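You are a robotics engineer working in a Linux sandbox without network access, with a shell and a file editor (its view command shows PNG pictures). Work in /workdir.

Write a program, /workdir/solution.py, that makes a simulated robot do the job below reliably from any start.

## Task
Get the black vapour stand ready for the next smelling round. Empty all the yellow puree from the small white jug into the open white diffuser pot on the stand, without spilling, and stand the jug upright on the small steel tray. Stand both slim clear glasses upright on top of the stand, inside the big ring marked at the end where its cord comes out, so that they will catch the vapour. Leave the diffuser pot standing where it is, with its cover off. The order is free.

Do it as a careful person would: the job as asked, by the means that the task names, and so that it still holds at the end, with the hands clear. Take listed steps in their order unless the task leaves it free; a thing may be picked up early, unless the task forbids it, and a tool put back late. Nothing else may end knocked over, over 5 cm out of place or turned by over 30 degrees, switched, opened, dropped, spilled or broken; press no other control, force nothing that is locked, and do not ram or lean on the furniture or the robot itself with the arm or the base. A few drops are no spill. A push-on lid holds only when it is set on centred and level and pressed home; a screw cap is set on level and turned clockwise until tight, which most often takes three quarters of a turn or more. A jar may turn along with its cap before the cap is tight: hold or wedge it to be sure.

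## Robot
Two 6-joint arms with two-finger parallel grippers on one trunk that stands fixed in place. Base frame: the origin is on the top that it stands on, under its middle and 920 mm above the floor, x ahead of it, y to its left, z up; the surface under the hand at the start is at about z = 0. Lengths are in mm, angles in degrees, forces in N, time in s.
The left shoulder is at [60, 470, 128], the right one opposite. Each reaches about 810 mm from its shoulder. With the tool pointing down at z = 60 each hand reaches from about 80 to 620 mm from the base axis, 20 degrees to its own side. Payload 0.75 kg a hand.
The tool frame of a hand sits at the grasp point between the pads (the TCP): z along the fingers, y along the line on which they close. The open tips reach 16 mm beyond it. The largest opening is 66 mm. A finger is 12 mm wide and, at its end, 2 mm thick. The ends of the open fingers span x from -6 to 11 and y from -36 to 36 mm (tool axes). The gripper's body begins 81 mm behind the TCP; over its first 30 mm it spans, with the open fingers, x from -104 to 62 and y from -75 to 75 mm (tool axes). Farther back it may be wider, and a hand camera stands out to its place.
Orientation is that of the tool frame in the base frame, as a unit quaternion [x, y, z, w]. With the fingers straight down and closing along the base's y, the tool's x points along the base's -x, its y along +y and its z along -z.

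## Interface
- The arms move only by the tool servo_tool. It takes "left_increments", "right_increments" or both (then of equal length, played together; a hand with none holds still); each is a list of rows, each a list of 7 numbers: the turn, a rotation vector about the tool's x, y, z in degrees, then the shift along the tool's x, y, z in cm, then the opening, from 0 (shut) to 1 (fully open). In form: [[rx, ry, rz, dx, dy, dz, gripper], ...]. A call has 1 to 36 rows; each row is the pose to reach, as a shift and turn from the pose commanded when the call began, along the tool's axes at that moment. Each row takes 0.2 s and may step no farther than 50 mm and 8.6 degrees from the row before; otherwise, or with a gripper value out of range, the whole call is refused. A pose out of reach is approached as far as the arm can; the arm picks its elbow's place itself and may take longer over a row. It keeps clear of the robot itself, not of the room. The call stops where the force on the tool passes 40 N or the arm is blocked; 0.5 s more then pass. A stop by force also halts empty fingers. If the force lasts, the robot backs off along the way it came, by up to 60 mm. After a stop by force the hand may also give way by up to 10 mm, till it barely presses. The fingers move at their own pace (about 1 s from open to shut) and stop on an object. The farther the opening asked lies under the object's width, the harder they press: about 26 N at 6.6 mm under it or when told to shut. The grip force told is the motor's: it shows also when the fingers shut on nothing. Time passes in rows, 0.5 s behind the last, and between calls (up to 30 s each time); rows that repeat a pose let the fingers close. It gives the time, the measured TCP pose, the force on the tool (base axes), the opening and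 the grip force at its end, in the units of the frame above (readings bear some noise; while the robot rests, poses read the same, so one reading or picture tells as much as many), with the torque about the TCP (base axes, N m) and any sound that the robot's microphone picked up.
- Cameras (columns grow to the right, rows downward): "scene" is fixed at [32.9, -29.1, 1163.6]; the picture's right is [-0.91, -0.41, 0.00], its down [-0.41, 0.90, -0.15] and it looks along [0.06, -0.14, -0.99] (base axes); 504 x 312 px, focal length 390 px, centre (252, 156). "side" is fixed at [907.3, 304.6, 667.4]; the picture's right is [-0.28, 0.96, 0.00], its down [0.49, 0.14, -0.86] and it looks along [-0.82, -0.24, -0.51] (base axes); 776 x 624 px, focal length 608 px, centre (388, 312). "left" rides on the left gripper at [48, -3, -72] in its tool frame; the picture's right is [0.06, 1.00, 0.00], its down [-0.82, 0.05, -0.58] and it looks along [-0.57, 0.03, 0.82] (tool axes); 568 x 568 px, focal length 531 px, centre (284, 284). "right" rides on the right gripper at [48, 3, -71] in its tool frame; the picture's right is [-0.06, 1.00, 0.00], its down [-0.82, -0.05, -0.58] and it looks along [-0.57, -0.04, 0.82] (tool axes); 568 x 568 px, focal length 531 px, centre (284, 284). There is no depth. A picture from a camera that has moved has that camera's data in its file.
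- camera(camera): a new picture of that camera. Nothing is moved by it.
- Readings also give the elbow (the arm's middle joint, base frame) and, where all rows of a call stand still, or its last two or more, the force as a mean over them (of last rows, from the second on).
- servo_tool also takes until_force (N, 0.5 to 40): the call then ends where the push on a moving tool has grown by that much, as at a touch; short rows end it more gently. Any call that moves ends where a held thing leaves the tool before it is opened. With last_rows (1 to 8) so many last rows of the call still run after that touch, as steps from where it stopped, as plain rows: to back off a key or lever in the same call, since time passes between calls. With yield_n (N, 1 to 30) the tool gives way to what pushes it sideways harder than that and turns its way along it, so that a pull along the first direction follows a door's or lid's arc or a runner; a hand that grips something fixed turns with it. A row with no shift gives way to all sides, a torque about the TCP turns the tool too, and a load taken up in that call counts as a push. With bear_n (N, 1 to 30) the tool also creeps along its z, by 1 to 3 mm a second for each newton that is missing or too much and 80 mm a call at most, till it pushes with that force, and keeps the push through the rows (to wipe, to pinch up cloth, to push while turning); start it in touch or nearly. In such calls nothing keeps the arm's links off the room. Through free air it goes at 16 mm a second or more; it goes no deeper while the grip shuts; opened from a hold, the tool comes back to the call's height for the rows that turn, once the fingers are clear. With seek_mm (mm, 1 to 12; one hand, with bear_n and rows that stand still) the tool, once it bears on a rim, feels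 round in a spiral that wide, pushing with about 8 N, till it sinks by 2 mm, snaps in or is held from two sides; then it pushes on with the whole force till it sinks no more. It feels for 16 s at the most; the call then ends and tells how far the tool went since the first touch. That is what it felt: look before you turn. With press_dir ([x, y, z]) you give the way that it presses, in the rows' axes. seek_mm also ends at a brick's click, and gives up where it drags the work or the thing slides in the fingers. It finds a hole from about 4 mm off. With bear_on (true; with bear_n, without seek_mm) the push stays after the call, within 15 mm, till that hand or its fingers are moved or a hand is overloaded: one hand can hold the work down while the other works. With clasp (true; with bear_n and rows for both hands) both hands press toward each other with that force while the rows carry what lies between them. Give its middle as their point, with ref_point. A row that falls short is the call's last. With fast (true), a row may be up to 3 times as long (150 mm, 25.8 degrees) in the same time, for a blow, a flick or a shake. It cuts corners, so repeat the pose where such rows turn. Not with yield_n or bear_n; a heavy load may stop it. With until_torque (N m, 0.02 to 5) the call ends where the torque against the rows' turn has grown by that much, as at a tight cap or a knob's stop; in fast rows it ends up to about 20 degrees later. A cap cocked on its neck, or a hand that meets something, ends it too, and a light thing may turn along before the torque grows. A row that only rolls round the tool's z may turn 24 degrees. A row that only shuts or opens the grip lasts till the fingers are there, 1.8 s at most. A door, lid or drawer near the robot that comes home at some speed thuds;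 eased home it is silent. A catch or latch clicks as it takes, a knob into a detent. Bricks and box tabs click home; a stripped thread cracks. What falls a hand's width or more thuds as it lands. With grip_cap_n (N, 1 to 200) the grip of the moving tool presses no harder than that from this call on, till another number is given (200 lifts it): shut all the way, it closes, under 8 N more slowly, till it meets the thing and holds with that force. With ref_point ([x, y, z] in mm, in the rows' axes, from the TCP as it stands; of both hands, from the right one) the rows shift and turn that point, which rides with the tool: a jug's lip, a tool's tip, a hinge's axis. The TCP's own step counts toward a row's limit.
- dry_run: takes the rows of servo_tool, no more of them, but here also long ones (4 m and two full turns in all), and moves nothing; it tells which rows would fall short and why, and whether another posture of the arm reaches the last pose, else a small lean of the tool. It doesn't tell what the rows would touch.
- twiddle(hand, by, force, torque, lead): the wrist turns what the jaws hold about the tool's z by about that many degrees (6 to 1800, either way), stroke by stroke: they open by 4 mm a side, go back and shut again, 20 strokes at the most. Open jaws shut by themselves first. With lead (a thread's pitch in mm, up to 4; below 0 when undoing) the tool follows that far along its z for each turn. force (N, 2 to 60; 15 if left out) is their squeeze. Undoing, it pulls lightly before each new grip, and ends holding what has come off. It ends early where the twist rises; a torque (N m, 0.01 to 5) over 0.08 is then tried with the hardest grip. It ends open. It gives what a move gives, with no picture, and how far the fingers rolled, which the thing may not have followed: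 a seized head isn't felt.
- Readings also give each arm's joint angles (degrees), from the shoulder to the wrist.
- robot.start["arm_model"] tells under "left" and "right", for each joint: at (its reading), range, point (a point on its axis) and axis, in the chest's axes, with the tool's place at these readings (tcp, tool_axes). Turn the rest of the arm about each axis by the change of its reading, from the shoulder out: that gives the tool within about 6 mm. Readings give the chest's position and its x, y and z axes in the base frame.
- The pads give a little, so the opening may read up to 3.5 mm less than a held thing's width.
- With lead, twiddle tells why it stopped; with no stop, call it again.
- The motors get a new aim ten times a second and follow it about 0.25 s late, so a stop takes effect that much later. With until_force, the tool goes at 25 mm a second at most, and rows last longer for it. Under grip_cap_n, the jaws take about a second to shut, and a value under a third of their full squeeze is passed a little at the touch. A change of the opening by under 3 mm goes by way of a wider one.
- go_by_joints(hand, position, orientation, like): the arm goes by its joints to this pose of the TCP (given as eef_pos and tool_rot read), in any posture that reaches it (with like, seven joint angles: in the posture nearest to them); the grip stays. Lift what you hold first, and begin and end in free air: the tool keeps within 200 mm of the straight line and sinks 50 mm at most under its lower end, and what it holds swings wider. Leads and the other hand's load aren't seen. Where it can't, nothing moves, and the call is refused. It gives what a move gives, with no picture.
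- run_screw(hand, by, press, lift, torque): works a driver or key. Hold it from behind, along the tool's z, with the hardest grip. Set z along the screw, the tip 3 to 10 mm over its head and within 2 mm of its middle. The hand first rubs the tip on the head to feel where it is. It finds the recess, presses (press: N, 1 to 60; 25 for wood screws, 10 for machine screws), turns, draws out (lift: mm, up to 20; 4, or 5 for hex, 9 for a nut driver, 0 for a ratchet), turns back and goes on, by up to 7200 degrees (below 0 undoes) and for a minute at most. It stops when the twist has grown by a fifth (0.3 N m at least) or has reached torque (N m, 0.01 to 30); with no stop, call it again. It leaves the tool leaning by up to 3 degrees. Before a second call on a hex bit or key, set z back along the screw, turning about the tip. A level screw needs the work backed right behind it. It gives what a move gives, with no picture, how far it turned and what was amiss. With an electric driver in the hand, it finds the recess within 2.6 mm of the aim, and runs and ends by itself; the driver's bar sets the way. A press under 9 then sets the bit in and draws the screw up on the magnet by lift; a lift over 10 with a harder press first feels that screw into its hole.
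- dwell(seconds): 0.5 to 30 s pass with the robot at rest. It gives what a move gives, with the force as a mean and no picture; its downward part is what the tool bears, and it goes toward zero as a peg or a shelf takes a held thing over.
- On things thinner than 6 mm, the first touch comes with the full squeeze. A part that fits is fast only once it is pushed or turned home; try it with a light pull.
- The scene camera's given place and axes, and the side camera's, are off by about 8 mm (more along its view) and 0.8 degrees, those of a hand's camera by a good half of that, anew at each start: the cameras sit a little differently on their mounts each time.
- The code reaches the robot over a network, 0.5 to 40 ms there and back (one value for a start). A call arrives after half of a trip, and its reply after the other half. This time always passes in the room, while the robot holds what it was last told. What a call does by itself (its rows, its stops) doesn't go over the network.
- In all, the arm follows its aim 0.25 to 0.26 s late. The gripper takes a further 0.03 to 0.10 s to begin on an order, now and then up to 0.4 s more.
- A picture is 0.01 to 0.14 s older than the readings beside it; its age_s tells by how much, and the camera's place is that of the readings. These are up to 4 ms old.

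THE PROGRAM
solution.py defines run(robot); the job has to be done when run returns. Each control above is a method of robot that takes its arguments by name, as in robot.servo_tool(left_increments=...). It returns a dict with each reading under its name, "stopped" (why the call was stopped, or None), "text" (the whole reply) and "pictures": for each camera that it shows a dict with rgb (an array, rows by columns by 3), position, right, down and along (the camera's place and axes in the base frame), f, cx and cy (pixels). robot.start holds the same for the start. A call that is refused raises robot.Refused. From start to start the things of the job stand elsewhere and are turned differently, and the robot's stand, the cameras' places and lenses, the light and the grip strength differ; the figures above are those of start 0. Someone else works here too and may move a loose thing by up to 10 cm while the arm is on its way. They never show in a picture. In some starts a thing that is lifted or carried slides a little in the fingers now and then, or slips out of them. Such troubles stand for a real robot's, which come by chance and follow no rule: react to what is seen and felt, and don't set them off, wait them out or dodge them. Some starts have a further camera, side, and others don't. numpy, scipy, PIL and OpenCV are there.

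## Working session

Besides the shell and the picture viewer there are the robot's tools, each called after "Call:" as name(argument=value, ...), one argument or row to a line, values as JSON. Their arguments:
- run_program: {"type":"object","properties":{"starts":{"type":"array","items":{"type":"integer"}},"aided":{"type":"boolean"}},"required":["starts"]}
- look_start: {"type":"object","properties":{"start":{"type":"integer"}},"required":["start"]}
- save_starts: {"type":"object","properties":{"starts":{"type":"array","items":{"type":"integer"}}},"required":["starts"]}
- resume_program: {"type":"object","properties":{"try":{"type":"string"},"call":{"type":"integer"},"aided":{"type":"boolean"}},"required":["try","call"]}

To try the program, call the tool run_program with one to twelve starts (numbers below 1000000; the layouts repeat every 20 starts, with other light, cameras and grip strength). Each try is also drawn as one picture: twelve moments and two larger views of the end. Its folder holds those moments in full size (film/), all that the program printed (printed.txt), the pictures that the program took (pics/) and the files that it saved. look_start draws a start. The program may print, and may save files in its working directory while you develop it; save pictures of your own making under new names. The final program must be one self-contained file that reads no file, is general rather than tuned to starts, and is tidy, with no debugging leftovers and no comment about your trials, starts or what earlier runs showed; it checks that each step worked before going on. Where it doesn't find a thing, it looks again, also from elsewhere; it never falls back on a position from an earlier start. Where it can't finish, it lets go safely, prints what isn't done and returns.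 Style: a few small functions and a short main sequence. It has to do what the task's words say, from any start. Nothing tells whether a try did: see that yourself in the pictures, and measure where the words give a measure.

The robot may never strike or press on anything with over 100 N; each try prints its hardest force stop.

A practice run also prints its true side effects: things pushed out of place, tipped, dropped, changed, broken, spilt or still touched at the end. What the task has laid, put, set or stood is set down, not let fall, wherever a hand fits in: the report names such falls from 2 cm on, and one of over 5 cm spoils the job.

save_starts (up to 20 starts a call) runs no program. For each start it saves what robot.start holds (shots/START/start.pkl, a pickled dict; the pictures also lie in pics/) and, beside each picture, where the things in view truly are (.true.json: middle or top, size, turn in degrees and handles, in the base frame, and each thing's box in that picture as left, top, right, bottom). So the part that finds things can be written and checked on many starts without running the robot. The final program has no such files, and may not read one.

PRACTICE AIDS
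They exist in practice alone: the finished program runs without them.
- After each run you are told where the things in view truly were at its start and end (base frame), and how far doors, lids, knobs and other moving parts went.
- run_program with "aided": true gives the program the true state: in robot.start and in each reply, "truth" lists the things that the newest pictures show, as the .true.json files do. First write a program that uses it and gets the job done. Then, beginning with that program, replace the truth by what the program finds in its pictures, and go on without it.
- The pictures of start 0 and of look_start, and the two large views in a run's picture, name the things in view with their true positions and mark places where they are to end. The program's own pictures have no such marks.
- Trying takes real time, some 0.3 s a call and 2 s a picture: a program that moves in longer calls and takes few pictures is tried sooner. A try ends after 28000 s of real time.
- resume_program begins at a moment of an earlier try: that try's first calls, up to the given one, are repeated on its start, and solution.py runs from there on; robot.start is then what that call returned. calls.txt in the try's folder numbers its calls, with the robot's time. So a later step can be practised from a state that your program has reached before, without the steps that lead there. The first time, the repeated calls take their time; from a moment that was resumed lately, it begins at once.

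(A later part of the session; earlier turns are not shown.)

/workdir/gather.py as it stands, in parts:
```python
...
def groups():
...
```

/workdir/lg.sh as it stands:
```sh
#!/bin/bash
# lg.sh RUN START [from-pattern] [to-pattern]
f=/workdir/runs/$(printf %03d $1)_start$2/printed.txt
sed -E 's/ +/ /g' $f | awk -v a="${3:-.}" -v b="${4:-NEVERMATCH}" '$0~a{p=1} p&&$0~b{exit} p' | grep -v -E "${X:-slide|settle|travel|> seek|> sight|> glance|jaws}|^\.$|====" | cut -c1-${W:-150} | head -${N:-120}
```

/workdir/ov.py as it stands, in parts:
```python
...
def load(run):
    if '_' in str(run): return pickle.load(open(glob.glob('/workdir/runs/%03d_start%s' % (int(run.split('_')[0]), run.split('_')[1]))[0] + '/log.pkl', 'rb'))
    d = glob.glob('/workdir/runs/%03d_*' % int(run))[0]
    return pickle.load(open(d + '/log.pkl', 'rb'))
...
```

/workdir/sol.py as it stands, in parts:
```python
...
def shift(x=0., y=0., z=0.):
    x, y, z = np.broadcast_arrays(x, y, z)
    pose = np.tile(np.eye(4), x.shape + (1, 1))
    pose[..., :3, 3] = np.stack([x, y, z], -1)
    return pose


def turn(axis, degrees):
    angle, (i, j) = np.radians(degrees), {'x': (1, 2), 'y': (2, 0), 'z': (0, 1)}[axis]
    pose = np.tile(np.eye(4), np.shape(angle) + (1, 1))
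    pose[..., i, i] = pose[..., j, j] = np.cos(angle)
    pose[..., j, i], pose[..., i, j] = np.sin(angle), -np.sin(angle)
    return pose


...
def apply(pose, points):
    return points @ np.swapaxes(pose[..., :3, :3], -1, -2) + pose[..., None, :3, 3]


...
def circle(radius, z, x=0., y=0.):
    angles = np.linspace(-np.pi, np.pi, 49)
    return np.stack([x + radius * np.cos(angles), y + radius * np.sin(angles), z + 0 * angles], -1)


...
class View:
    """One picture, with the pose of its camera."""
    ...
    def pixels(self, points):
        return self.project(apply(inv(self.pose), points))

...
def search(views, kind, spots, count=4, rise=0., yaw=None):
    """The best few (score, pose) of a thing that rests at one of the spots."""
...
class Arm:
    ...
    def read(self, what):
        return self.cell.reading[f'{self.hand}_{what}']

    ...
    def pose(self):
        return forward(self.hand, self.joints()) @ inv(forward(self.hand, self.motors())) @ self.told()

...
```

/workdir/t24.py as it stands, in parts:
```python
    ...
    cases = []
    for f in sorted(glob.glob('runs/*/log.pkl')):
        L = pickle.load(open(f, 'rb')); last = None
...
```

```bash
cd /workdir && for s in 301 303 307 312 315 319; do echo "== $s"; sed -E 's/ +/ /g' runs/052_start$s/printed.txt | grep -E "^(empty|stand|find|get|All|Not|Trace)|STOPPED|TEXT|STALE|> turn_jug|Error" | cut -c1-190 | uniq -c | head -30; done
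```

```text
== 301
      1  128 156 #99 STALE jug (-9.4 -144.8 0.0 y90 t0.0) -> (-91.2 -173.7 0.0 y90 t0.0)
      1 empty the jug and stand it on the tray: the jug has been moved
      1  158 193 #131 STALE pot (256.1 -13.2 75.0 y2 t0.0) -> (263.1 6.1 75.0 y2 t0.0)
      1  199 256 #166 STALE tray (206.0 -332.1 0.0 y3 t0.0) -> (217.7 -350.6 0.0 y3 t0.0)
      1  300 394 #256 TEXT go_by_joints was refused: it found no way there; nothing moved [87.673105412544, -25.296656090264616, 0.0, 115.08784418258632, -6.658789655175495, 21.34152915075961, -7.35
      1  364 482 #308 TEXT go_by_joints was refused: it found no way there; nothing moved [90.46838330355688, 17.197030923822016, 0.0, 100.89485460648365, 56.562062536527904, -24.55297823519396, -51
      1  512 701 #435 TEXT go_by_joints was refused: it found no way there; nothing moved [84.44364701097146, -17.635728671544, 0.0, 112.14316686411841, 10.848125265567122, 32.81974370353622, 0.6302
      1  560 758 #469 STALE first glass (55.1 187.7 0.0 y0 t0.0) -> (26.0 236.5 0.0 y0 t0.0)
      1 stand the first glass in the ring: the first glass is not seen where it was
      1  611 823 #515 STALE second glass (69.3 91.9 0.0 y0 t0.0) -> (98.7 50.3 0.0 y0 t0.0)
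      1 stand the second glass in the ring: the second glass is not seen where it was
      1  799 1081 #685 TEXT go_by_joints was refused: it found no way there; nothing moved [94.3150692815478, 1.34485267241029, 0.0, 100.82320983282332, 56.919919126818016, -21.32542757020769, -56.7
      1  843 1138 #720 TEXT go_by_joints was refused: it found no way there; nothing moved [79.27347610405603, -29.777298894162136, 0.0, 107.69909774520424, 25.11140601201903, 34.63039829588259, -33
      1  1017 1322 #871 TEXT go_by_joints was refused: it found no way there; nothing moved [94.93104487689175, -0.4945639785256124, 0.0, 112.9482586785575, 71.5810936960428, -25.999980748838492, -6
      1  1060 1373 #906 TEXT go_by_joints was refused: it found no way there; nothing moved [84.80922036654287, -13.80531259146306, 0.0, 113.10652117841634, 20.226089520116943, 8.189755768228911, -2
      1  1124 1439 #956 TEXT go_by_joints was refused: it found no way there; nothing moved [90.36739399826078, -18.879992446893475, 0.0, 126.71443104505028, -3.640563859556613, -13.920773320817267,
      1  1171 1495 #993 TEXT go_by_joints was refused: it found no way there; nothing moved [93.13549463147477, -23.48940897686586, 0.0, 107.01617095264068, 28.599538339154208, 27.368153649947402, -
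      1 Not done: empty the jug and stand it on the tray
== 303
      1  124 169 #99 STALE jug (19.6 -179.0 0.0 y21 t0.0) -> (86.7 -187.9 0.0 y21 t0.0)
      1  124 169 #99 > turn_jug -92.50
      1 empty the jug and stand it on the tray: the jug is not seen where it was
      1  145 193 #122 > turn_jug -92.50
      1  189 241 #157 STALE pot (254.5 23.8 75.0 y0 t0.0) -> (287.8 5.3 75.0 y0 t0.0)
      1  195 247 #160 TEXT go_by_joints was refused: it found no way there; nothing moved [89.89781232823411, -6.735683395236221, 0.0, 125.53930571380107, 23.59421810543081, -9.76681605012729, -24.0
      1  246 337 #204 STALE tray (262.7 -189.9 0.0 y68 t0.0) -> (252.1 -245.6 0.0 y68 t0.0)
      1  288 392 #244 STALE first glass (74.6 260.0 0.0 y0 t0.0) -> (125.6 239.3 0.0 y0 t0.0)
      1 stand the first glass in the ring: the first glass is not seen where it was
      1  338 460 #288 STALE second glass (98.2 76.4 0.0 y0 t0.0) -> (102.4 49.3 0.0 y0 t0.0)
      1 stand the second glass in the ring: the second glass is not seen where it was
      1 All done.
== 307
      1  118 151 #94 STALE jug (41.6 258.3 0.0 y80 t0.0) -> (115.5 234.7 0.0 y80 t0.0)
      1  118 152 #94 > turn_jug -16.31
      1 empty the jug and stand it on the tray: the jug has been moved
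      1  126 163 #103 > turn_jug -92.50
      1  155 192 #124 > turn_jug 18.64
      1  176 217 #144 STALE pot (-153.6 127.9 75.0 y0 t0.0) -> (-171.8 154.5 75.0 y0 t0.0)
      1  223 291 #185 STALE tray (-160.7 365.1 0.0 y170 t0.0) -> (-207.9 363.9 0.0 y170 t0.0)
      1 empty the jug and stand it on the tray: the jug cannot be brought to its place
      1  265 348 #223 > turn_jug 12.65
      1  325 430 #277 STALE first glass (95.1 70.8 0.0 y0 t0.0) -> (102.2 44.7 0.0 y0 t0.0)
      1 stand the first glass in the ring: the first glass is not seen where it was
      1  382 510 #331 STALE second glass (7.5 135.5 0.0 y0 t0.0) -> (12.9 86.3 0.0 y0 t0.0)
      1 stand the second glass in the ring: the second glass is not seen where it was
      1 All done.
== 312
      1 find the things: the pictures of the pot and the jug do not agree
      1  204 260 #159 STALE jug (92.5 -187.2 0.0 y-107 t0.0) -> (116.1 -178.8 0.0 y-107 t0.0)
      1  204 260 #159 > turn_jug 10.68
      1 empty the jug and stand it on the tray: the jug has been moved
      1  210 273 #166 > turn_jug 10.68
      1  259 329 #205 STALE pot (241.0 142.2 75.0 y0 t0.0) -> (273.7 122.5 75.0 y0 t0.0)
      1  310 417 #252 STALE tray (254.7 -177.0 0.0 y-5 t0.0) -> (349.0 -200.9 0.0 y-5 t0.0)
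      1  310 421 #254 TEXT go_by_joints was refused: it found no way there; nothing moved [85.67639628093598, -2.9634000665957196, 0.0, 117.80736459471275, 92.15736166871247, -17.047147295708804, -8
      1  352 482 #288 STALE first glass (133.2 299.1 0.0 y0 t0.0) -> (120.6 334.6 0.0 y0 t0.0)
      1 stand the first glass in the ring: the first glass is not seen where it was
      1  403 559 #331 STALE second glass (62.3 89.3 0.0 y0 t0.0) -> (65.7 64.8 0.0 y0 t0.0)
      1 stand the second glass in the ring: the second glass is not seen where it was
      1 All done.
== 315
      1  115 166 #90 STALE jug (-3.9 -135.7 0.0 y118 t0.0) -> (9.1 -212.9 0.0 y118 t0.0)
      1  115 166 #90 > turn_jug -16.88
      1 empty the jug and stand it on the tray: the jug has been moved
      1  143 201 #119 STALE pot (347.1 43.7 75.0 y0 t0.0) -> (297.6 10.7 75.0 y0 t0.0)
      1  186 275 #157 STALE tray (259.0 -233.9 0.0 y93 t0.0) -> (218.7 -255.7 0.0 y93 t0.0)
      1  227 333 #196 STALE first glass (145.2 107.6 0.0 y0 t0.0) -> (137.0 65.4 0.0 y0 t0.0)
      1 stand the first glass in the ring: the first glass is not seen where it was
      1 stand the first glass in the ring: the first glass is not in the fingers
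      1  272 384 #234 STALE second glass (92.1 224.9 0.0 y0 t0.0) -> (31.1 256.1 0.0 y0 t0.0)
      1 stand the second glass in the ring: the second glass is not seen where it was
      1 All done.
== 319
      1  100 147 #78 STALE jug (109.1 -245.1 0.0 y-92 t0.0) -> (57.7 -273.0 0.0 y-92 t0.0)
      1 empty the jug and stand it on the tray: the jug has been moved
      1  140 191 #117 STALE pot (288.1 96.7 75.0 y-1 t0.0) -> (351.9 31.4 75.0 y-1 t0.0)
      1  148 199 #122 TEXT go_by_joints was refused: it found no way there; nothing moved [84.88938956262056, 15.910921674862491, 0.0, 94.61528014773411, 69.2886469071227, -28.70385102786474, -66.76
      1  202 280 #168 STALE tray (255.3 -262.7 0.0 y153 t0.0) -> (257.2 -307.9 0.0 y153 t0.0)
      1  243 332 #206 STALE first glass (88.6 52.1 0.0 y0 t0.0) -> (57.0 81.8 0.0 y0 t0.0)
      1 stand the first glass in the ring: the first glass is not seen where it was
      1  293 389 #250 STOPPED stopped in row 3 (left hand): the force on the tool passed its limit at 40 N (the readings are from after the stop); the commanded pose is now the measured one | [-2.6,
      1 stand the first glass in the ring: the left hand was stopped: stopped in row 3 (left hand): the force on the tool passed its limit at 40 N (the readings are from after the stop); the command
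      1  338 453 #290 STOPPED stopped in row 3 (left hand): the force on the tool passed its limit at 40 N (the readings are from after the stop); the commanded pose is now the measured one | [-6.0,
      1 stand the first glass in the ring: the left hand was stopped: stopped in row 3 (left hand): the force on the tool passed its limit at 40 N (the readings are from after the stop); the command
      1  383 517 #329 STOPPED stopped in row 3 (left hand): the force on the tool passed its limit at 40 N (the readings are from after the stop); the commanded pose is now the measured one | [-4.4,
      1 stand the first glass in the ring: the left hand was stopped: stopped in row 3 (left hand): the force on the tool passed its limit at 40 N (the readings are from after the stop); the command
      1  445 608 #385 STALE second glass (101.5 -35.2 0.0 y0 t0.0) -> (80.0 -53.0 0.0 y0 t0.0)
      1 stand the second glass in the ring: the second glass is not seen where it was
      1  477 650 #413 STOPPED stopped in row 9 (right hand): the held thing left the tool; the commanded pose is now the measured one | [5.4, 0.1, 6.5] [0.9, 6.5, 4.9]
      1 stand the second glass in the ring: the right hand was stopped: stopped in row 9 (right hand): the held thing left the tool; the commanded pose is now the measured one
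      8 stand the second glass in the ring: no hand can take the second glass
      1 Not done: stand the second glass in the ring
```

View /workdir/runs/052_start319/film.png

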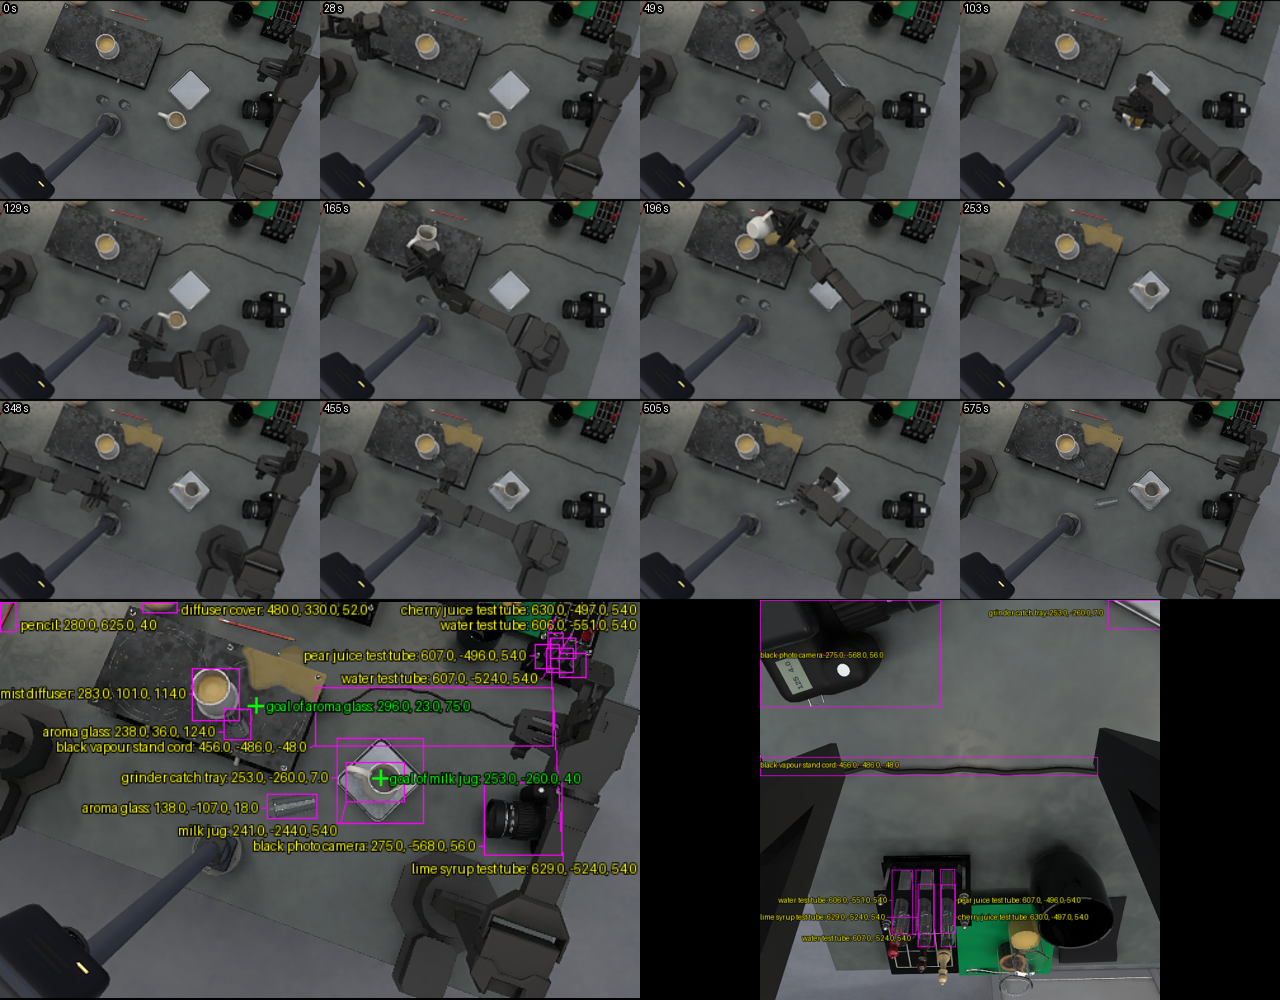

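```bash
cd /workdir && W=200 N=60 X='slide|settle|jaws|INHAND' ./lg.sh 52 319 'STALE pot' 'STALE tray'; echo; echo ==== 301; W=200 N=90 X='slide|settle|jaws|INHAND|travel|TEXT' ./lg.sh 52 301 'STALE tray' 'STALE first'
```

```text
 140 191 #117 STALE pot (288.1 96.7 75.0 y-1 t0.0) -> (351.9 31.4 75.0 y-1 t0.0)
 140 191 #117 > pour right
 148 199 #122 TEXT go_by_joints was refused: it found no way there; nothing moved [84.88938956262056, 15.910921674862491, 0.0, 94.61528014773411, 69.2886469071227, -28.70385102786474, -66.764219477267
 155 205 #123 go_along travel right 4 [ 83.5 15.7 94.1 70.4 -27. -67.6] at [212.8 115.4 259.4]
 155 205 #124 TRUTH milk jug (249.0, 88.0, 245.0) 153.0 8
 155 207 #126 TRUTH milk jug (249.0, 87.0, 245.0) 153.0 8
 155 211 #126 feel grip [-70.4 4.5 67.9] thing (267.6 69.8 192.3 y-29 t7.3)
 155 211 #126 > glance pot
 155 213 #127 TRUTH milk jug (249.0, 87.0, 244.0) 153.0 8
 155 214 #128 search [scene@37 side@38] pot arr2121 -> [[0.29 (288.5 96.8 75.0 y0 t0.0)] [0.13 (304.5 36.0 75.0 y0 t0.0)] [0.12 (275.5 102.7 75.0 y0 t0.0)]]
 155 214 #128 refine [scene@37 side@38] pot (351.9 31.4 75.0 y-1 t0.0) [4 4 0] -> [0.01 (353.6 35.1 75.0 y-1 t0.0)]
 167 225 #140 TRUTH milk jug (263.0, 84.0, 227.0) 152.0 48
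 167 227 #142 TRUTH milk jug (263.0, 84.0, 226.0) 152.0 48
 167 229 #142 feel grip [-69.2 4.6 64.4] thing (244.1 92.0 179.2 y-31 t48.7)
 172 233 #147 TRUTH milk jug (275.0, 81.0, 216.0) 152.0 59
 172 237 #149 feel grip [-69. 4.8 66.3] thing (250.7 94.4 172.7 y-30 t58.0)

==== 301
 199 256 #166 STALE tray (206.0 -332.1 0.0 y3 t0.0) -> (217.7 -350.6 0.0 y3 t0.0)
 199 256 #166 > glance tray
 199 257 #167 TRUTH milk jug (171.0, -66.0, 269.0) -149.0 2
 199 258 #168 TRUTH milk jug (171.0, -66.0, 270.0) -149.0 2
 199 259 #168 search [scene@50 side@51] tray arr665 -> [[0.43 (201.8 -329.9 0.0 y3 t0.0)] [0.20 (217.6 -439.7 0.0 y18 t0.0)] [0.09 (167.0 -337.7 0.0 y55 t0.0)]]
 199 259 #168 refine [scene@50 side@51] tray (217.7 -350.6 0.0 y3 t0.0) [4 4 0] -> [0.20 (206.5 -351.2 0.0 y3 t0.0)]
 199 259 #168 > put right arr36
 209 270 #176 TRUTH milk jug (208.0, -317.0, 213.0) 72.0 4
 209 274 #178 feel grip [-68.8 3.1 64.1] thing (195.3 -328.4 162.2 y-108 t5.7)
 209 274 #178 > set_down right (201.8 -329.9 4.0 y-110 t0.0) 16.00
 222 287 #187 > let_go right
 231 295 #194 > glance tray
 231 296 #195 TRUTH milk jug (210.0, -319.0, 54.0) 71.0 0
 231 297 #196 search [scene@55 side@56] tray arr665 -> [[0.29 (202.9 -330.4 0.0 y-178 t0.0)] [0.20 (210.3 -366.4 0.0 y12 t0.0)] [0.19 (202.1 -300.3 0.0 y-7 t0.0)]]
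 231 297 #196 > find jug
 231 297 #196 > seek jug [jug] arr11188
 235 301 #199 search [right@57] jug arr531 -> [[0.69 (201.1 -335.8 4.0 y-109 t0.0)] [0.27 (189.0 -277.2 4.0 y71 t0.0)] [0.19 (232.8 -335.1 4.0 y-43 t0.0)]]
 235 301 #199 is_full True
 235 301 #199 > take_jug 
 235 302 #199 > grasp right jug (201.1 -335.8 4.0 y-109 t0.0) (-71.0 3.4 66.1 y-90 t106.0) [106.5 -0.6 125.9 -54.7 107.5 136.1]
 239 306 #201 > glance jug
 239 308 #203 search [scene@58 side@59] jug arr1481 -> [[0.30 (201.1 -335.1 4.0 y-109 t0.0)] [0.18 (183.9 -327.2 4.0 y-128 t0.0)] [0.16 (149.6 -360.3 4.0 y173 t0.0)]]
 243 312 #205 > sight right jug (201.1 -335.8 4.0 y-109 t0.0) (-71.0 3.4 66.1 y-90 t106.0)
 243 313 #206 refine [right@60] handle (201.1 -335.8 4.0 y-109 t0.0) [12 0 9] (0.0 0.0 0.0 y0 t0.0) -> [0.41 (201.4 -334.9 3.5 y-109 t0.0)]
 244 314 #207 > sight right jug (201.4 -334.9 3.5 y-109 t0.0) (-71.0 3.4 66.1 y-90 t106.0)
 244 315 #208 refine [right@61] handle (201.4 -334.9 3.5 y-109 t0.0) [12 0 9] (0.0 0.0 0.0 y0 t0.0) -> [0.52 (201.4 -335.0 3.9 y-109 t0.0)]
 248 318 #211 > lift right
 252 323 #214 TRUTH milk jug (212.0, -320.0, 207.0) 71.0 2
 252 327 #216 feel grip [-68.9 3.8 63.9] thing (202.5 -333.2 155.6 y-108 t2.2)
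 252 327 #216 > pour right
 263 341 #224 TRUTH milk jug (165.0, 35.0, 244.0) 147.0 3
 263 344 #226 feel grip [-69.4 3.1 62.5] thing (175.9 24.7 194.1 y-33 t3.2)
 263 344 #226 > glance pot
 263 345 #227 TRUTH milk jug (165.0, 36.0, 244.0) 147.0 3
 263 346 #228 search [scene@68 side@69] pot arr2121 -> [[0.40 (256.3 -13.3 75.0 y0 t0.0)] [0.18 (277.4 -26.8 75.0 y0 t0.0)] [0.16 (263.3 -33.1 75.0 y0 t0.0)]]
 271 353 #235 TRUTH milk jug (177.0, 35.0, 224.0) 150.0 43
 271 356 #237 feel grip [-68.1 1. 63.4] thing (155.6 48.2 176.1 y-33 t43.8)
 275 359 #240 TRUTH milk jug (183.0, 28.0, 217.0) 156.0 60
 275 360 #241 TRUTH milk jug (183.0, 28.0, 218.0) 156.0 60
 275 362 #242 feel grip [-68.3 0.2 63.7] thing (147.6 48.0 178.2 y-33 t62.4)
 298 389 #253 > glance tray
 298 390 #254 TRUTH milk jug (166.0, 36.0, 263.0) 155.0 4
 298 391 #255 search [scene@76 side@77] tray arr665 -> [[0.34 (202.1 -330.0 0.0 y3 t0.0)] [0.25 (206.4 -361.4 0.0 y93 t0.0)] [0.23 (225.0 -332.0 0.0 y90 t0.0)]]
 298 391 #255 > put right arr36
 314 408 #263 TRUTH milk jug (213.0, -318.0, 213.0) 65.0 5
 314 410 #265 TRUTH milk jug (213.0, -318.0, 212.0) 65.0 5
 314 411 #265 feel grip [-69.5 0.6 64.5] thing (203.1 -335.1 165.1 y-116 t3.0)
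 314 411 #265 > set_down right (201.8 -329.9 4.0 y-120 t0.0) 16.00
 325 426 #273 > let_go right
 335 437 #280 > glance tray
 335 437 #281 TRUTH milk jug (211.0, -316.0, 54.0) 57.0 0
 335 439 #282 search [scene@81 side@82] tray arr665 -> [[0.28 (201.3 -329.9 0.0 y-180 t0.0)] [0.19 (202.6 -360.4 0.0 y2 t0.0)] [0.12 (170.6 -349.4 0.0 y131 t0.0)]]
 335 439 #282 > find jug
 335 439 #282 > seek jug [jug] arr11188
 338 443 #285 search [right@83] jug arr661 -> [[0.69 (197.0 -329.7 4.0 y-124 t0.0)] [0.17 (223.7 -340.2 4.0 y-98 t0.0)] [0.14 (240.4 -464.9 0.0 y108 t0.0)]]
 338 443 #285 is_full True
 338 443 #285 > take_jug 
 338 444 #285 > grasp right jug (197.0 -329.7 4.0 y-124 t0.0) (-71.0 3.4 66.1 y-90 t106.0) [ 97.2 7.4 115.5 -51.6 112.4 136.8]
 342 448 #287 > glance jug
 342 450 #289 search [scene@84 side@85] jug arr1481 -> [[0.33 (196.6 -329.5 4.0 y-123 t0.0)] [0.16 (182.7 -309.9 4.0 y-141 t0.0)] [0.11 (217.8 -283.8 4.0 y100 t0.0)]]
 346 454 #291 > sight right jug (197.0 -329.7 4.0 y-124 t0.0) (-71.0 3.4 66.1 y-90 t106.0)
 346 455 #292 refine [right@86] handle (197.0 -329.7 4.0 y-124 t0.0) [12 0 9] (0.0 0.0 0.0 y0 t0.0) -> [0.40 (197.2 -329.5 3.3 y-124 t0.0)]
 349 458 #295 > sight right jug (197.2 -329.5 3.3 y-124 t0.0) (-71.0 3.4 66.1 y-90 t106.0)
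 349 459 #296 refine [right@87] handle (197.2 -329.5 3.3 y-124 t0.0) [12 0 9] (0.0 0.0 0.0 y0 t0.0) -> [0.50 (197.4 -329.2 3.8 y-124 t0.0)]
 352 463 #298 > lift right
 356 467 #301 TRUTH milk jug (213.0, -317.0, 209.0) 57.0 1
 356 471 #303 feel grip [-69.4 0.6 65. ] thing (199.8 -330.0 158.0 y-124 t1.6)
 356 471 #303 > pour right
 374 495 #312 TRUTH milk jug (163.0, 43.0, 232.0) 151.0 2
 374 498 #314 feel grip [-68.9 1.9 62.6] thing (173.1 35.0 180.6 y-31 t2.9)
 374 498 #314 > glance pot
 374 501 #316 TRUTH milk jug (163.0, 42.0, 232.0) 151.0 2
 374 501 #316 search [scene@94 side@95] pot arr2121 -> [[0.39 (256.3 -13.3 75.0 y0 t0.0)] [0.24 (269.9 -24.4 75.0 y0 t0.0)] [0.21 (274.3 -11.3 75.0 y0 t0.0)]]
 383 513 #325 TRUTH milk jug (176.0, 33.0, 224.0) 152.0 43
 383 517 #327 feel grip [-68.3 0.9 63.2] thing (155.3 41.8 175.9 y-33 t42.6)
 386 521 #329 TRUTH milk jug (184.0, 30.0, 221.0) 156.0 60
 386 524 #331 feel grip [-68.2 0.7 65.1] thing (150.1 51.0 180.3 y-33 t61.1)
 412 552 #345 > glance tray
 412 553 #346 TRUTH milk jug (166.0, 37.0, 262.0) 155.0 2
 412 555 #347 search [scene@102 side@103] tray arr665 -> [[0.41 (200.9 -330.2 0.0 y3 t0.0)] [0.20 (204.8 -362.8 0.0 y7 t0.0)] [0.15 (174.4 -346.4 0.0 y120 t0.0)]]
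 412 555 #347 > put right arr36
 424 572 #357 TRUTH milk jug (210.0, -314.0, 213.0) 74.0 3
 424 575 #359 feel grip [-69. 3.5 65.3] thing (196.2 -326.1 162.8 y-106 t6.4)
 424 575 #359 > set_down right (201.8 -329.9 4.0 y-110 t0.0) 16.00
 435 590 #367 > let_go right
 445 600 #374 > glance tray
 445 600 #375 TRUTH milk jug (215.0, -319.0, 54.0) 73.0 0
 445 602 #376 search [scene@107 side@108] tray arr665 -> [[0.29 (204.0 -330.4 0.0 y-179 t0.0)] [0.18 (206.1 -367.5 0.0 y8 t0.0)] [0.16 (172.7 -320.5 0.0 y22 t0.0)]]
 445 602 #376 > find jug
 445 602 #376 > seek jug [jug] arr11188
```

```bash
cd /workdir && W=200 N=75 X='^====' ./lg.sh 52 315 'first glass is not seen where it was$' 'STALE second'
```

```text
 232 339 #200 ! sight the first glass is not seen where it was
 232 339 #200 ! grasp the first glass is not seen where it was
 232 339 #200 ! move_glass the first glass is not seen where it was
stand the first glass in the ring: the first glass is not seen where it was
 232 339 #200 > let_go left
 234 341 #201 jaws w 66.3 f 0.0
 234 341 #202 slide to [139.9 64.3 152. ] err [ 0.1 0.6 -1.3] F [0.8, 1.4, 5.1] w 66.3
 235 342 #203 slide to [139.9 64.3 200. ] err [ -0.3 0.6 -15.2] F [-1.0, 7.4, -7.8] w 66.3
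 236 343 #204 slide to [139.9 64.3 200. ] err [ 0.7 -0.3 -10.2] F [0.8, 2.2, -7.7] w 66.3
 237 344 #205 slide to [139.9 64.3 200. ] err [-0.4 -0.9 -3.8] F [1.3, -0.9, -9.0] w 66.3
 237 344 #205 settle err [-0. 1. -3.8 0.6 -0.4 0.1] bias [-0.3 -0.2 17.6 -2.2 -0.3 0. ]
 238 345 #206 jaws w 66.3 f 0.1
 238 345 #206 > find first glass
 238 345 #206 > seek first glass [glass lying glass] arr52905
 239 347 #207 go_along travel left 2 [ 76.4 14.5 67.7 11.4 107.9 49. ] at [116.1 78.2 245.5]
 239 348 #208 search [left@63] glass arr1978 -> [[0.69 (145.3 106.9 0.0 y0 t0.0)] [0.35 (134.0 103.4 0.0 y0 t0.0)] [0.26 (161.7 111.3 0.0 y0 t0.0)]]
 242 350 #210 go_along travel left 2 [77.1 -9.2 98.1 -0. 91.1 2.1] at [130. 163.5 230.8]
 242 351 #211 search [left@64] glass arr317 -> [[0.75 (145.1 107.9 0.0 y0 t0.0)] [0.37 (142.5 115.1 0.0 y0 t0.0)] [0.31 (171.5 127.3 0.0 y0 t0.0)]]
 242 351 #211 > move_glass first glass arr918 arr918
 242 354 #211 > grasp left first glass (145.1 107.9 0.0 y-20 t0.0) (3.0 0.0 72.0 y180 t180.0) [76.4 2.8 92. -0. 85.2 56.4]
 247 359 #213 go_along travel left 2 [76.4 2.8 92. -0. 85.2 56.4] at [146.8 111.2 195.5]
 248 360 #214 jaws w 66.3 f 0.1
 249 361 #215 slide to [147.9 106.9 152. ] err [-0.2 1.2 0.6] F [-0.8, -1.7, 7.1] w 66.3
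 249 361 #215 settle err [-0.6 -1. 0.6 0.2 -0.1 0.1] bias [0. 0. 0. 0. 0. 0.]
 249 361 #215 > sight left first glass (145.1 107.9 0.0 y-20 t0.0) (3.0 0.0 72.0 y180 t180.0)
 249 362 #216 refine [left@65] glass (145.1 107.9 0.0 y-20 t0.0) [12 12 0] (0.0 0.0 0.0 y0 t0.0) -> [0.61 (145.3 108.0 0.0 y-20 t0.0)]
 250 363 #217 slide to [148.1 107. 107. ] err [-0.7 1.2 0.8] F [1.7, -0.8, 6.7] w 66.3
 250 363 #217 settle err [-1.1 -0.9 0.8 0.4 -0.1 0. ] bias [0. 0. 0. 0. 0. 0.]
 250 363 #217 > sight left first glass (145.3 108.0 0.0 y-20 t0.0) (3.0 0.0 72.0 y180 t180.0)
 250 364 #218 refine [left@66] glass (145.3 108.0 0.0 y-20 t0.0) [12 12 0] (0.0 0.0 0.0 y0 t0.0) -> [0.54 (145.1 106.7 0.0 y-20 t0.0)]
 252 365 #219 slide to [147.9 105.6 72. ] err [ 0.5 0.9 -0.7] F [0.1, -2.0, 6.1] w 66.3
 252 365 #219 settle err [ 0.1 -1. -0.7 0.4 -0.2 0.2] bias [0. 0. 0. 0. 0. 0.]
 254 367 #220 jaws w 34.2 f 32.3
 254 367 #220 > lift left
 255 368 #221 slide to [147.9 107. 99.5] err [ -0.8 3.8 -17.8] F [0.0, 0.0, -9.8] w 34.2
 258 371 #222 slide to [147.9 107. 236.3] err [ -0.5 -1.5 -19.9] F [0.2, -0.9, -8.8] w 34.2
 258 371 #222 > put left arr918 arr918
 259 372 #223 go_along travel left 2 [ 62.8 21.5 58.8 0. 100.2 73.5] at [268.6 62. 230.5]
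 259 372 #223 ! put the first glass is not in the fingers
 259 372 #223 ! move_glass the first glass is not in the fingers
stand the first glass in the ring: the first glass is not in the fingers
 259 372 #223 > let_go left
 261 374 #224 jaws w 66.3 f 0.0
 263 375 #225 slide to [269.3 60.6 310.5] err [ 1.7 -1.4 -4.8] F [-9.6, 21.4, -15.3] w 66.3
 264 376 #226 slide to [269.3 60.6 310.5] err [ 1.7 -1.4 -4.3] F [-9.7, 22.0, -15.7] w 66.3
 264 376 #226 settle err [ 1.5 1.8 -4.3 0.7 -0.1 -0.1] bias [0. 0. 0. 0. 0. 0.]
 265 377 #227 jaws w 66.3 f 0.0
 265 377 #227 > find first glass
 265 377 #227 > seek first glass [glass lying glass] arr52905
 268 379 #230 go_along travel left 3 [ 60.1 23.9 38.1 13.8 109.8 125.8] at [257.6 34.4 302.3]
 268 380 #231 TRUTH aroma glass (270.0, 66.0, 124.0) 45.0 0
 268 381 #231 search [left@67] glass arr3243 -> [[0.78 (271.6 65.9 75.0 y0 t0.0)] [0.28 (334.1 178.1 75.0 y0 t0.0)] [0.28 (262.5 51.1 75.0 y0 t0.0)]]
 268 381 #231 > find second glass
 268 381 #231 > seek second glass [glass] arr52926
 272 383 #233 go_along travel left 2 [ 76.3 -20.2 107.6 14.6 96.1 77.4] at [ 70.8 222. 246. ]
 272 384 #234 search [left@68] glass arr2357 -> [[0.77 (92.1 224.9 0.0 y0 t0.0)] [0.37 (84.2 224.0 0.0 y0 t0.0)] [0.22 (193.6 222.8 75.0 y0 t0.0)]]
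```

```bash
cd /workdir && cat rebuild.py; cat t38.py | head -30; cat > t42.py <<'E'
import sys,glob,re,pickle,cv2,numpy as np
from sol import *
def mk(d):
    rgb=cv2.imdecode(d['jpg'],1)[...,::-1].copy(); T=d['told']
    v=View(dict(rgb=rgb,right=T[:3,0],down=T[:3,1],along=T[:3,2],position=T[:3,3],f=d['f'],cx=d['centre'][0]+.5,cy=d['centre'][1]+.5),d['camera'],d['motors']); v.pose=d['pose']; return v
out=[]
for run in sorted(glob.glob('runs/*/log.pkl')):
    txt=open(run.replace('log.pkl','printed.txt')).read().split('\n'); L=None; poured=False
    for i,l in enumerate(txt):
        if '> pour' in l: poured=True
        if 'is_full' in l:
            m=re.search(r'search \[(\w+)@(\d+)\] jug \w+ -> \[\[([\d.]+) \(([-\d.]+) ([-\d.]+) ([-\d.]+) y([-\d]+)',txt[i-1])
            if not m: continue
            if L is None: L=pickle.load(open(run,'rb'))
            k=int(m.group(2))
            if k>=len(L['views']): continue
            try: v=mk(L['views'][k])
            except Exception as e: continue
            x,y,z,yaw=map(float,m.groups()[3:]); jug=shift(x,y,z)@turn('z',yaw)
            out.append(dict(run=run.split('/')[1],k=k,said='True' in l,poured=poured,d=L['views'][k],jug=jug))
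pickle.dump(out,open('full.pkl','wb')); print(len(out))
E
python3 t42.py
```

```text
"""Rebuild calibration and the held-jug picture sets of final-build runs from their saved pictures."""
import sys, json, glob, os, pickle
from sol import *
from dev import start
def pic(f):
    p = json.load(open(f[:-4] + '.json')); p['rgb'] = cv2.imread(f)[..., ::-1].copy(); return p
def campose(p):
    T = np.vstack([np.transpose([p[k] for k in ('right', 'down', 'along', 'position')]), (0, 0, 0, 1)])
    T[:3, :3] = Rotation.from_matrix(T[:3, :3]).as_matrix(); return T
def rebuild(d):
    n = int(d.split('start')[-1]); s = start(n)
    mount = {h: inv(nudge(np.r_[s[h + '_eef_pos'], Rotation.from_quat(s[h + '_tool_rot']).as_rotvec(True)])) @ campose(s['pictures'][h]) for h in SHOULDER}
    fs = sorted(glob.glob(d + '/pics/*.png'), key=lambda f: int(os.path.basename(f).split('_')[0]))
    fs = [(int(os.path.basename(f).split('_')[0]), os.path.basename(f)[:-4].split('_')[1], f) for f in fs if not os.path.basename(f).startswith('000')]
    def motors(cam, p):
        qs = [inverse(cam, campose(p) @ inv(mount[cam]), b) for b in (1, -1)]
        ok = [q for q in qs if ((q > LOWEST - 3) & (q < HIGHEST + 3)).all()]
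        return ok or qs
    def view(cam, f, k=0):
        p = pic(f); return View(p, cam, motors(cam, p)[k] if cam in SHOULDER else None)
    first = next(k for k, x in enumerate(fs) if x[1] in SHOULDER)
    fixed = [c for c in ('scene', 'side') if c in s['pictures']]
    views = [view(c, f) for _, c, f in fs[first - len(fixed):first + 12]]
    class C: pass
    cell = C(); cell.things = {'robot': np.eye(4)}
    for _, pot in search(views[:1], 'pot', around(shift(z=PLATE), 700, STEP['pot']), 4, 0)[:2]:
        score, stand = search(views[:1], 'stand', around(pot @ shift(z=-PLATE), 215, STEP['stand']))[0]
        if score > SURE['stand']: break
    cell.things.update(pot=shift(*pot[:2, 3], PLATE), stand=shift(z=-stand[2, 3]) @ stand)
    cell.without = lambda *names: {k: v for k, v in cell.things.items() if k not in names}
    rough = dict(pot=cell.things['pot'], stand=cell.things['stand'], jug=search(views[:len(fixed)], 'jug', table_spots(cell, 'jug'))[0][1])
    marks = [('pot', 'jug')] * len(fixed) + [[m] for m in ('pot',) * 4 + ('jug',) * 2] * 2
    poses, errors = calibrate(views, marks, rough)
    sets = []
    for k in range(first + 12, len(fs) - len(fixed)):
        grp = fs[k:k + len(fixed) + 1]
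        if [g[1] for g in grp[:-1]] == fixed and grp[-1][1] in SHOULDER and grp[-1][0] - grp[0][0] == len(fixed):
            cam = grp[-1][1]; p = pic(grp[-1][2])
            sets.append(dict(files=[(g[1], g[2]) for g in grp], motors=motors(cam, p), hand=cam))
    pickle.dump(dict(errors=errors, poses=poses, sets=sets, mount=mount), open(d + '/rebuilt.pkl', 'wb'))
    print(d, len(sets), [len(x['motors']) for x in sets], poses['pot'][:2, 3].round(), flush=True)
if __name__ == '__main__':
    for d in sys.argv[1:]:
        try: rebuild(d)
        except Exception as e: print(d, 'FAILED', repr(e))
import sys, glob
from ov import *
from wide import show
np.set_printoptions(precision=2, suppress=True, linewidth=200)
def feel_sets(L):
    V = L['views']
    for n, r in enumerate(V):
        if r['camera'] in SHOULDER and r['held'] and r['held'][0][0] == 'jug' and V[n - 1]['camera'] not in SHOULDER:
            k = n - 1
            if V[k]['camera'] == 'side': k -= 1
            views = [mkview(V[i]) for i in range(k, n + 1)]
            _, grip, tool = r['held'][0]; views[-1].ignore_fingers(tool, 9.5)
            yield n, views, grip, tool
def marks(fixed, close, pose, pivot):
    sights = [(view, 'held jug') for view in fixed] + [(close, 'held handle')]
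    swings = pose @ pivot @ nudge(grid([0], [0], [0], *[range(-60, 61, 6)] * 3)) @ inv(pivot)
    near = track(sights, pose, np.array([1.5, 3, 6, 12, 6, 6]), pivot)
    far = track(sights, swings[scores(fixed, 'held jug', swings, 5).argmax()], np.array([4., 4, 5, 6, 6, 6]), pivot)
    return near, far, np.transpose([view.score(kind, np.stack([near, far, pose]), .5) for view, kind in sights])
if __name__ == '__main__':
    ims = []
    for run in sys.argv[1].split(','):
        L = load(run)
        for n, views, grip, tool in feel_sets(L):
            pose, pivot = tool @ inv(grip), shift(*grip[:3, 3])
            near, far, m = marks(views[:-1], views[-1], pose, pivot)
            print(run, n, 'tilt %.0f' % np.degrees(np.arccos(pose[2, 2])), 'near', m[0], 'far', m[1], 'prior', m[2], 'moves %.0f %.0f' % (norm(difference(pose, near)[3:]), norm(difference(pose, far)[3:])))
            if str(n) in sys.argv[2:]: ims += show(views, near)
    if ims: cv2.imwrite('v/ov.png', sheet(ims, len(views), 420))
180
```

```bash
cd /workdir && cat > t43.py <<'E'
import pickle,cv2,numpy as np
from sol import *
np.set_printoptions(precision=2,suppress=True,linewidth=200)
def mk(d):
    rgb=cv2.imdecode(d['jpg'],1)[...,::-1].copy(); T=d['told']
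    v=View(dict(rgb=rgb,right=T[:3,0],down=T[:3,1],along=T[:3,2],position=T[:3,3],f=d['f'],cx=d['centre'][0]+.5,cy=d['centre'][1]+.5),d['camera'],d['motors']); v.pose=d['pose']; return v
F=pickle.load(open('full.pkl','rb')); ims=[]; seen=set()
for f in F:
    key=(f['run'].split('_')[1],f['poured'])
    v=mk(f['d']); jug=f['jug']
    mouth=np.zeros(v.light.shape,np.uint8); cv2.fillPoly(mouth,[np.int32(v.pixels(apply(jug,circle(25,100))))],1)
    y=v.tints['yellow'][mouth>0].mean(); f['y']=y
    if key in seen: continue
    seen.add(key)
    c=v.pixels(apply(jug,np.array([[0,0,100.]])))[0]; r=int(50*v.f/norm(v.pose[:3,3]-jug[:3,3]-(0,0,100)))
    im=cv2.resize(cv2.getRectSubPix(v.rgb[...,::-1].copy(),(2*r,2*r),tuple(map(float,c))),(130,130))
    cv2.putText(im,'%s %.2f'%(key[0][5:],y),(2,12),0,.42,(0,255,255),1); ims.append((y,im))
ims=[i for _,i in sorted(ims,key=lambda a:a[0])]
while len(ims)%14: ims.append(ims[0]*0)
cv2.imwrite('v/full.png',np.vstack([np.hstack(ims[i:i+14]) for i in range(0,len(ims),14)]))
print(np.sort([f['y'] for f in F]))
E
python3 t43.py
```

```text
[0.   0.   0.   0.   0.   0.   0.   0.   0.   0.   0.   0.   0.   0.   0.   0.   0.   0.   0.   0.   0.   0.   0.   0.   0.   0.   0.   0.   0.   0.   0.   0.   0.   0.   0.   0.   0.   0.   0.
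 0.   0.   0.   0.   0.   0.   0.   0.   0.   0.   0.01 0.01 0.01 0.01 0.01 0.01 0.01 0.01 0.01 0.01 0.01 0.01 0.01 0.01 0.01 0.01 0.01 0.01 0.02 0.02 0.02 0.02 0.02 0.02 0.02 0.02 0.02 0.03 0.04
 0.13 0.15 0.17 0.18 0.18 0.19 0.19 0.22 0.26 0.3  0.34 0.42 0.46 0.48 0.48 0.48 0.48 0.48 0.49 0.49 0.5  0.5  0.51 0.51 0.51 0.51 0.51 0.51 0.52 0.52 0.52 0.53 0.53 0.53 0.54 0.54 0.54 0.54 0.55
 0.55 0.55 0.55 0.55 0.55 0.56 0.56 0.56 0.56 0.56 0.56 0.56 0.57 0.57 0.57 0.57 0.57 0.58 0.58 0.58 0.59 0.59 0.59 0.59 0.59 0.59 0.59 0.59 0.59 0.6  0.6  0.6  0.6  0.6  0.6  0.61 0.61 0.61 0.61
 0.61 0.61 0.61 0.62 0.62 0.62 0.62 0.62 0.63 0.64 0.64 0.64 0.65 0.66 0.66 0.66 0.66 0.67 0.67 0.68 0.69 0.69 0.73 0.77]
```

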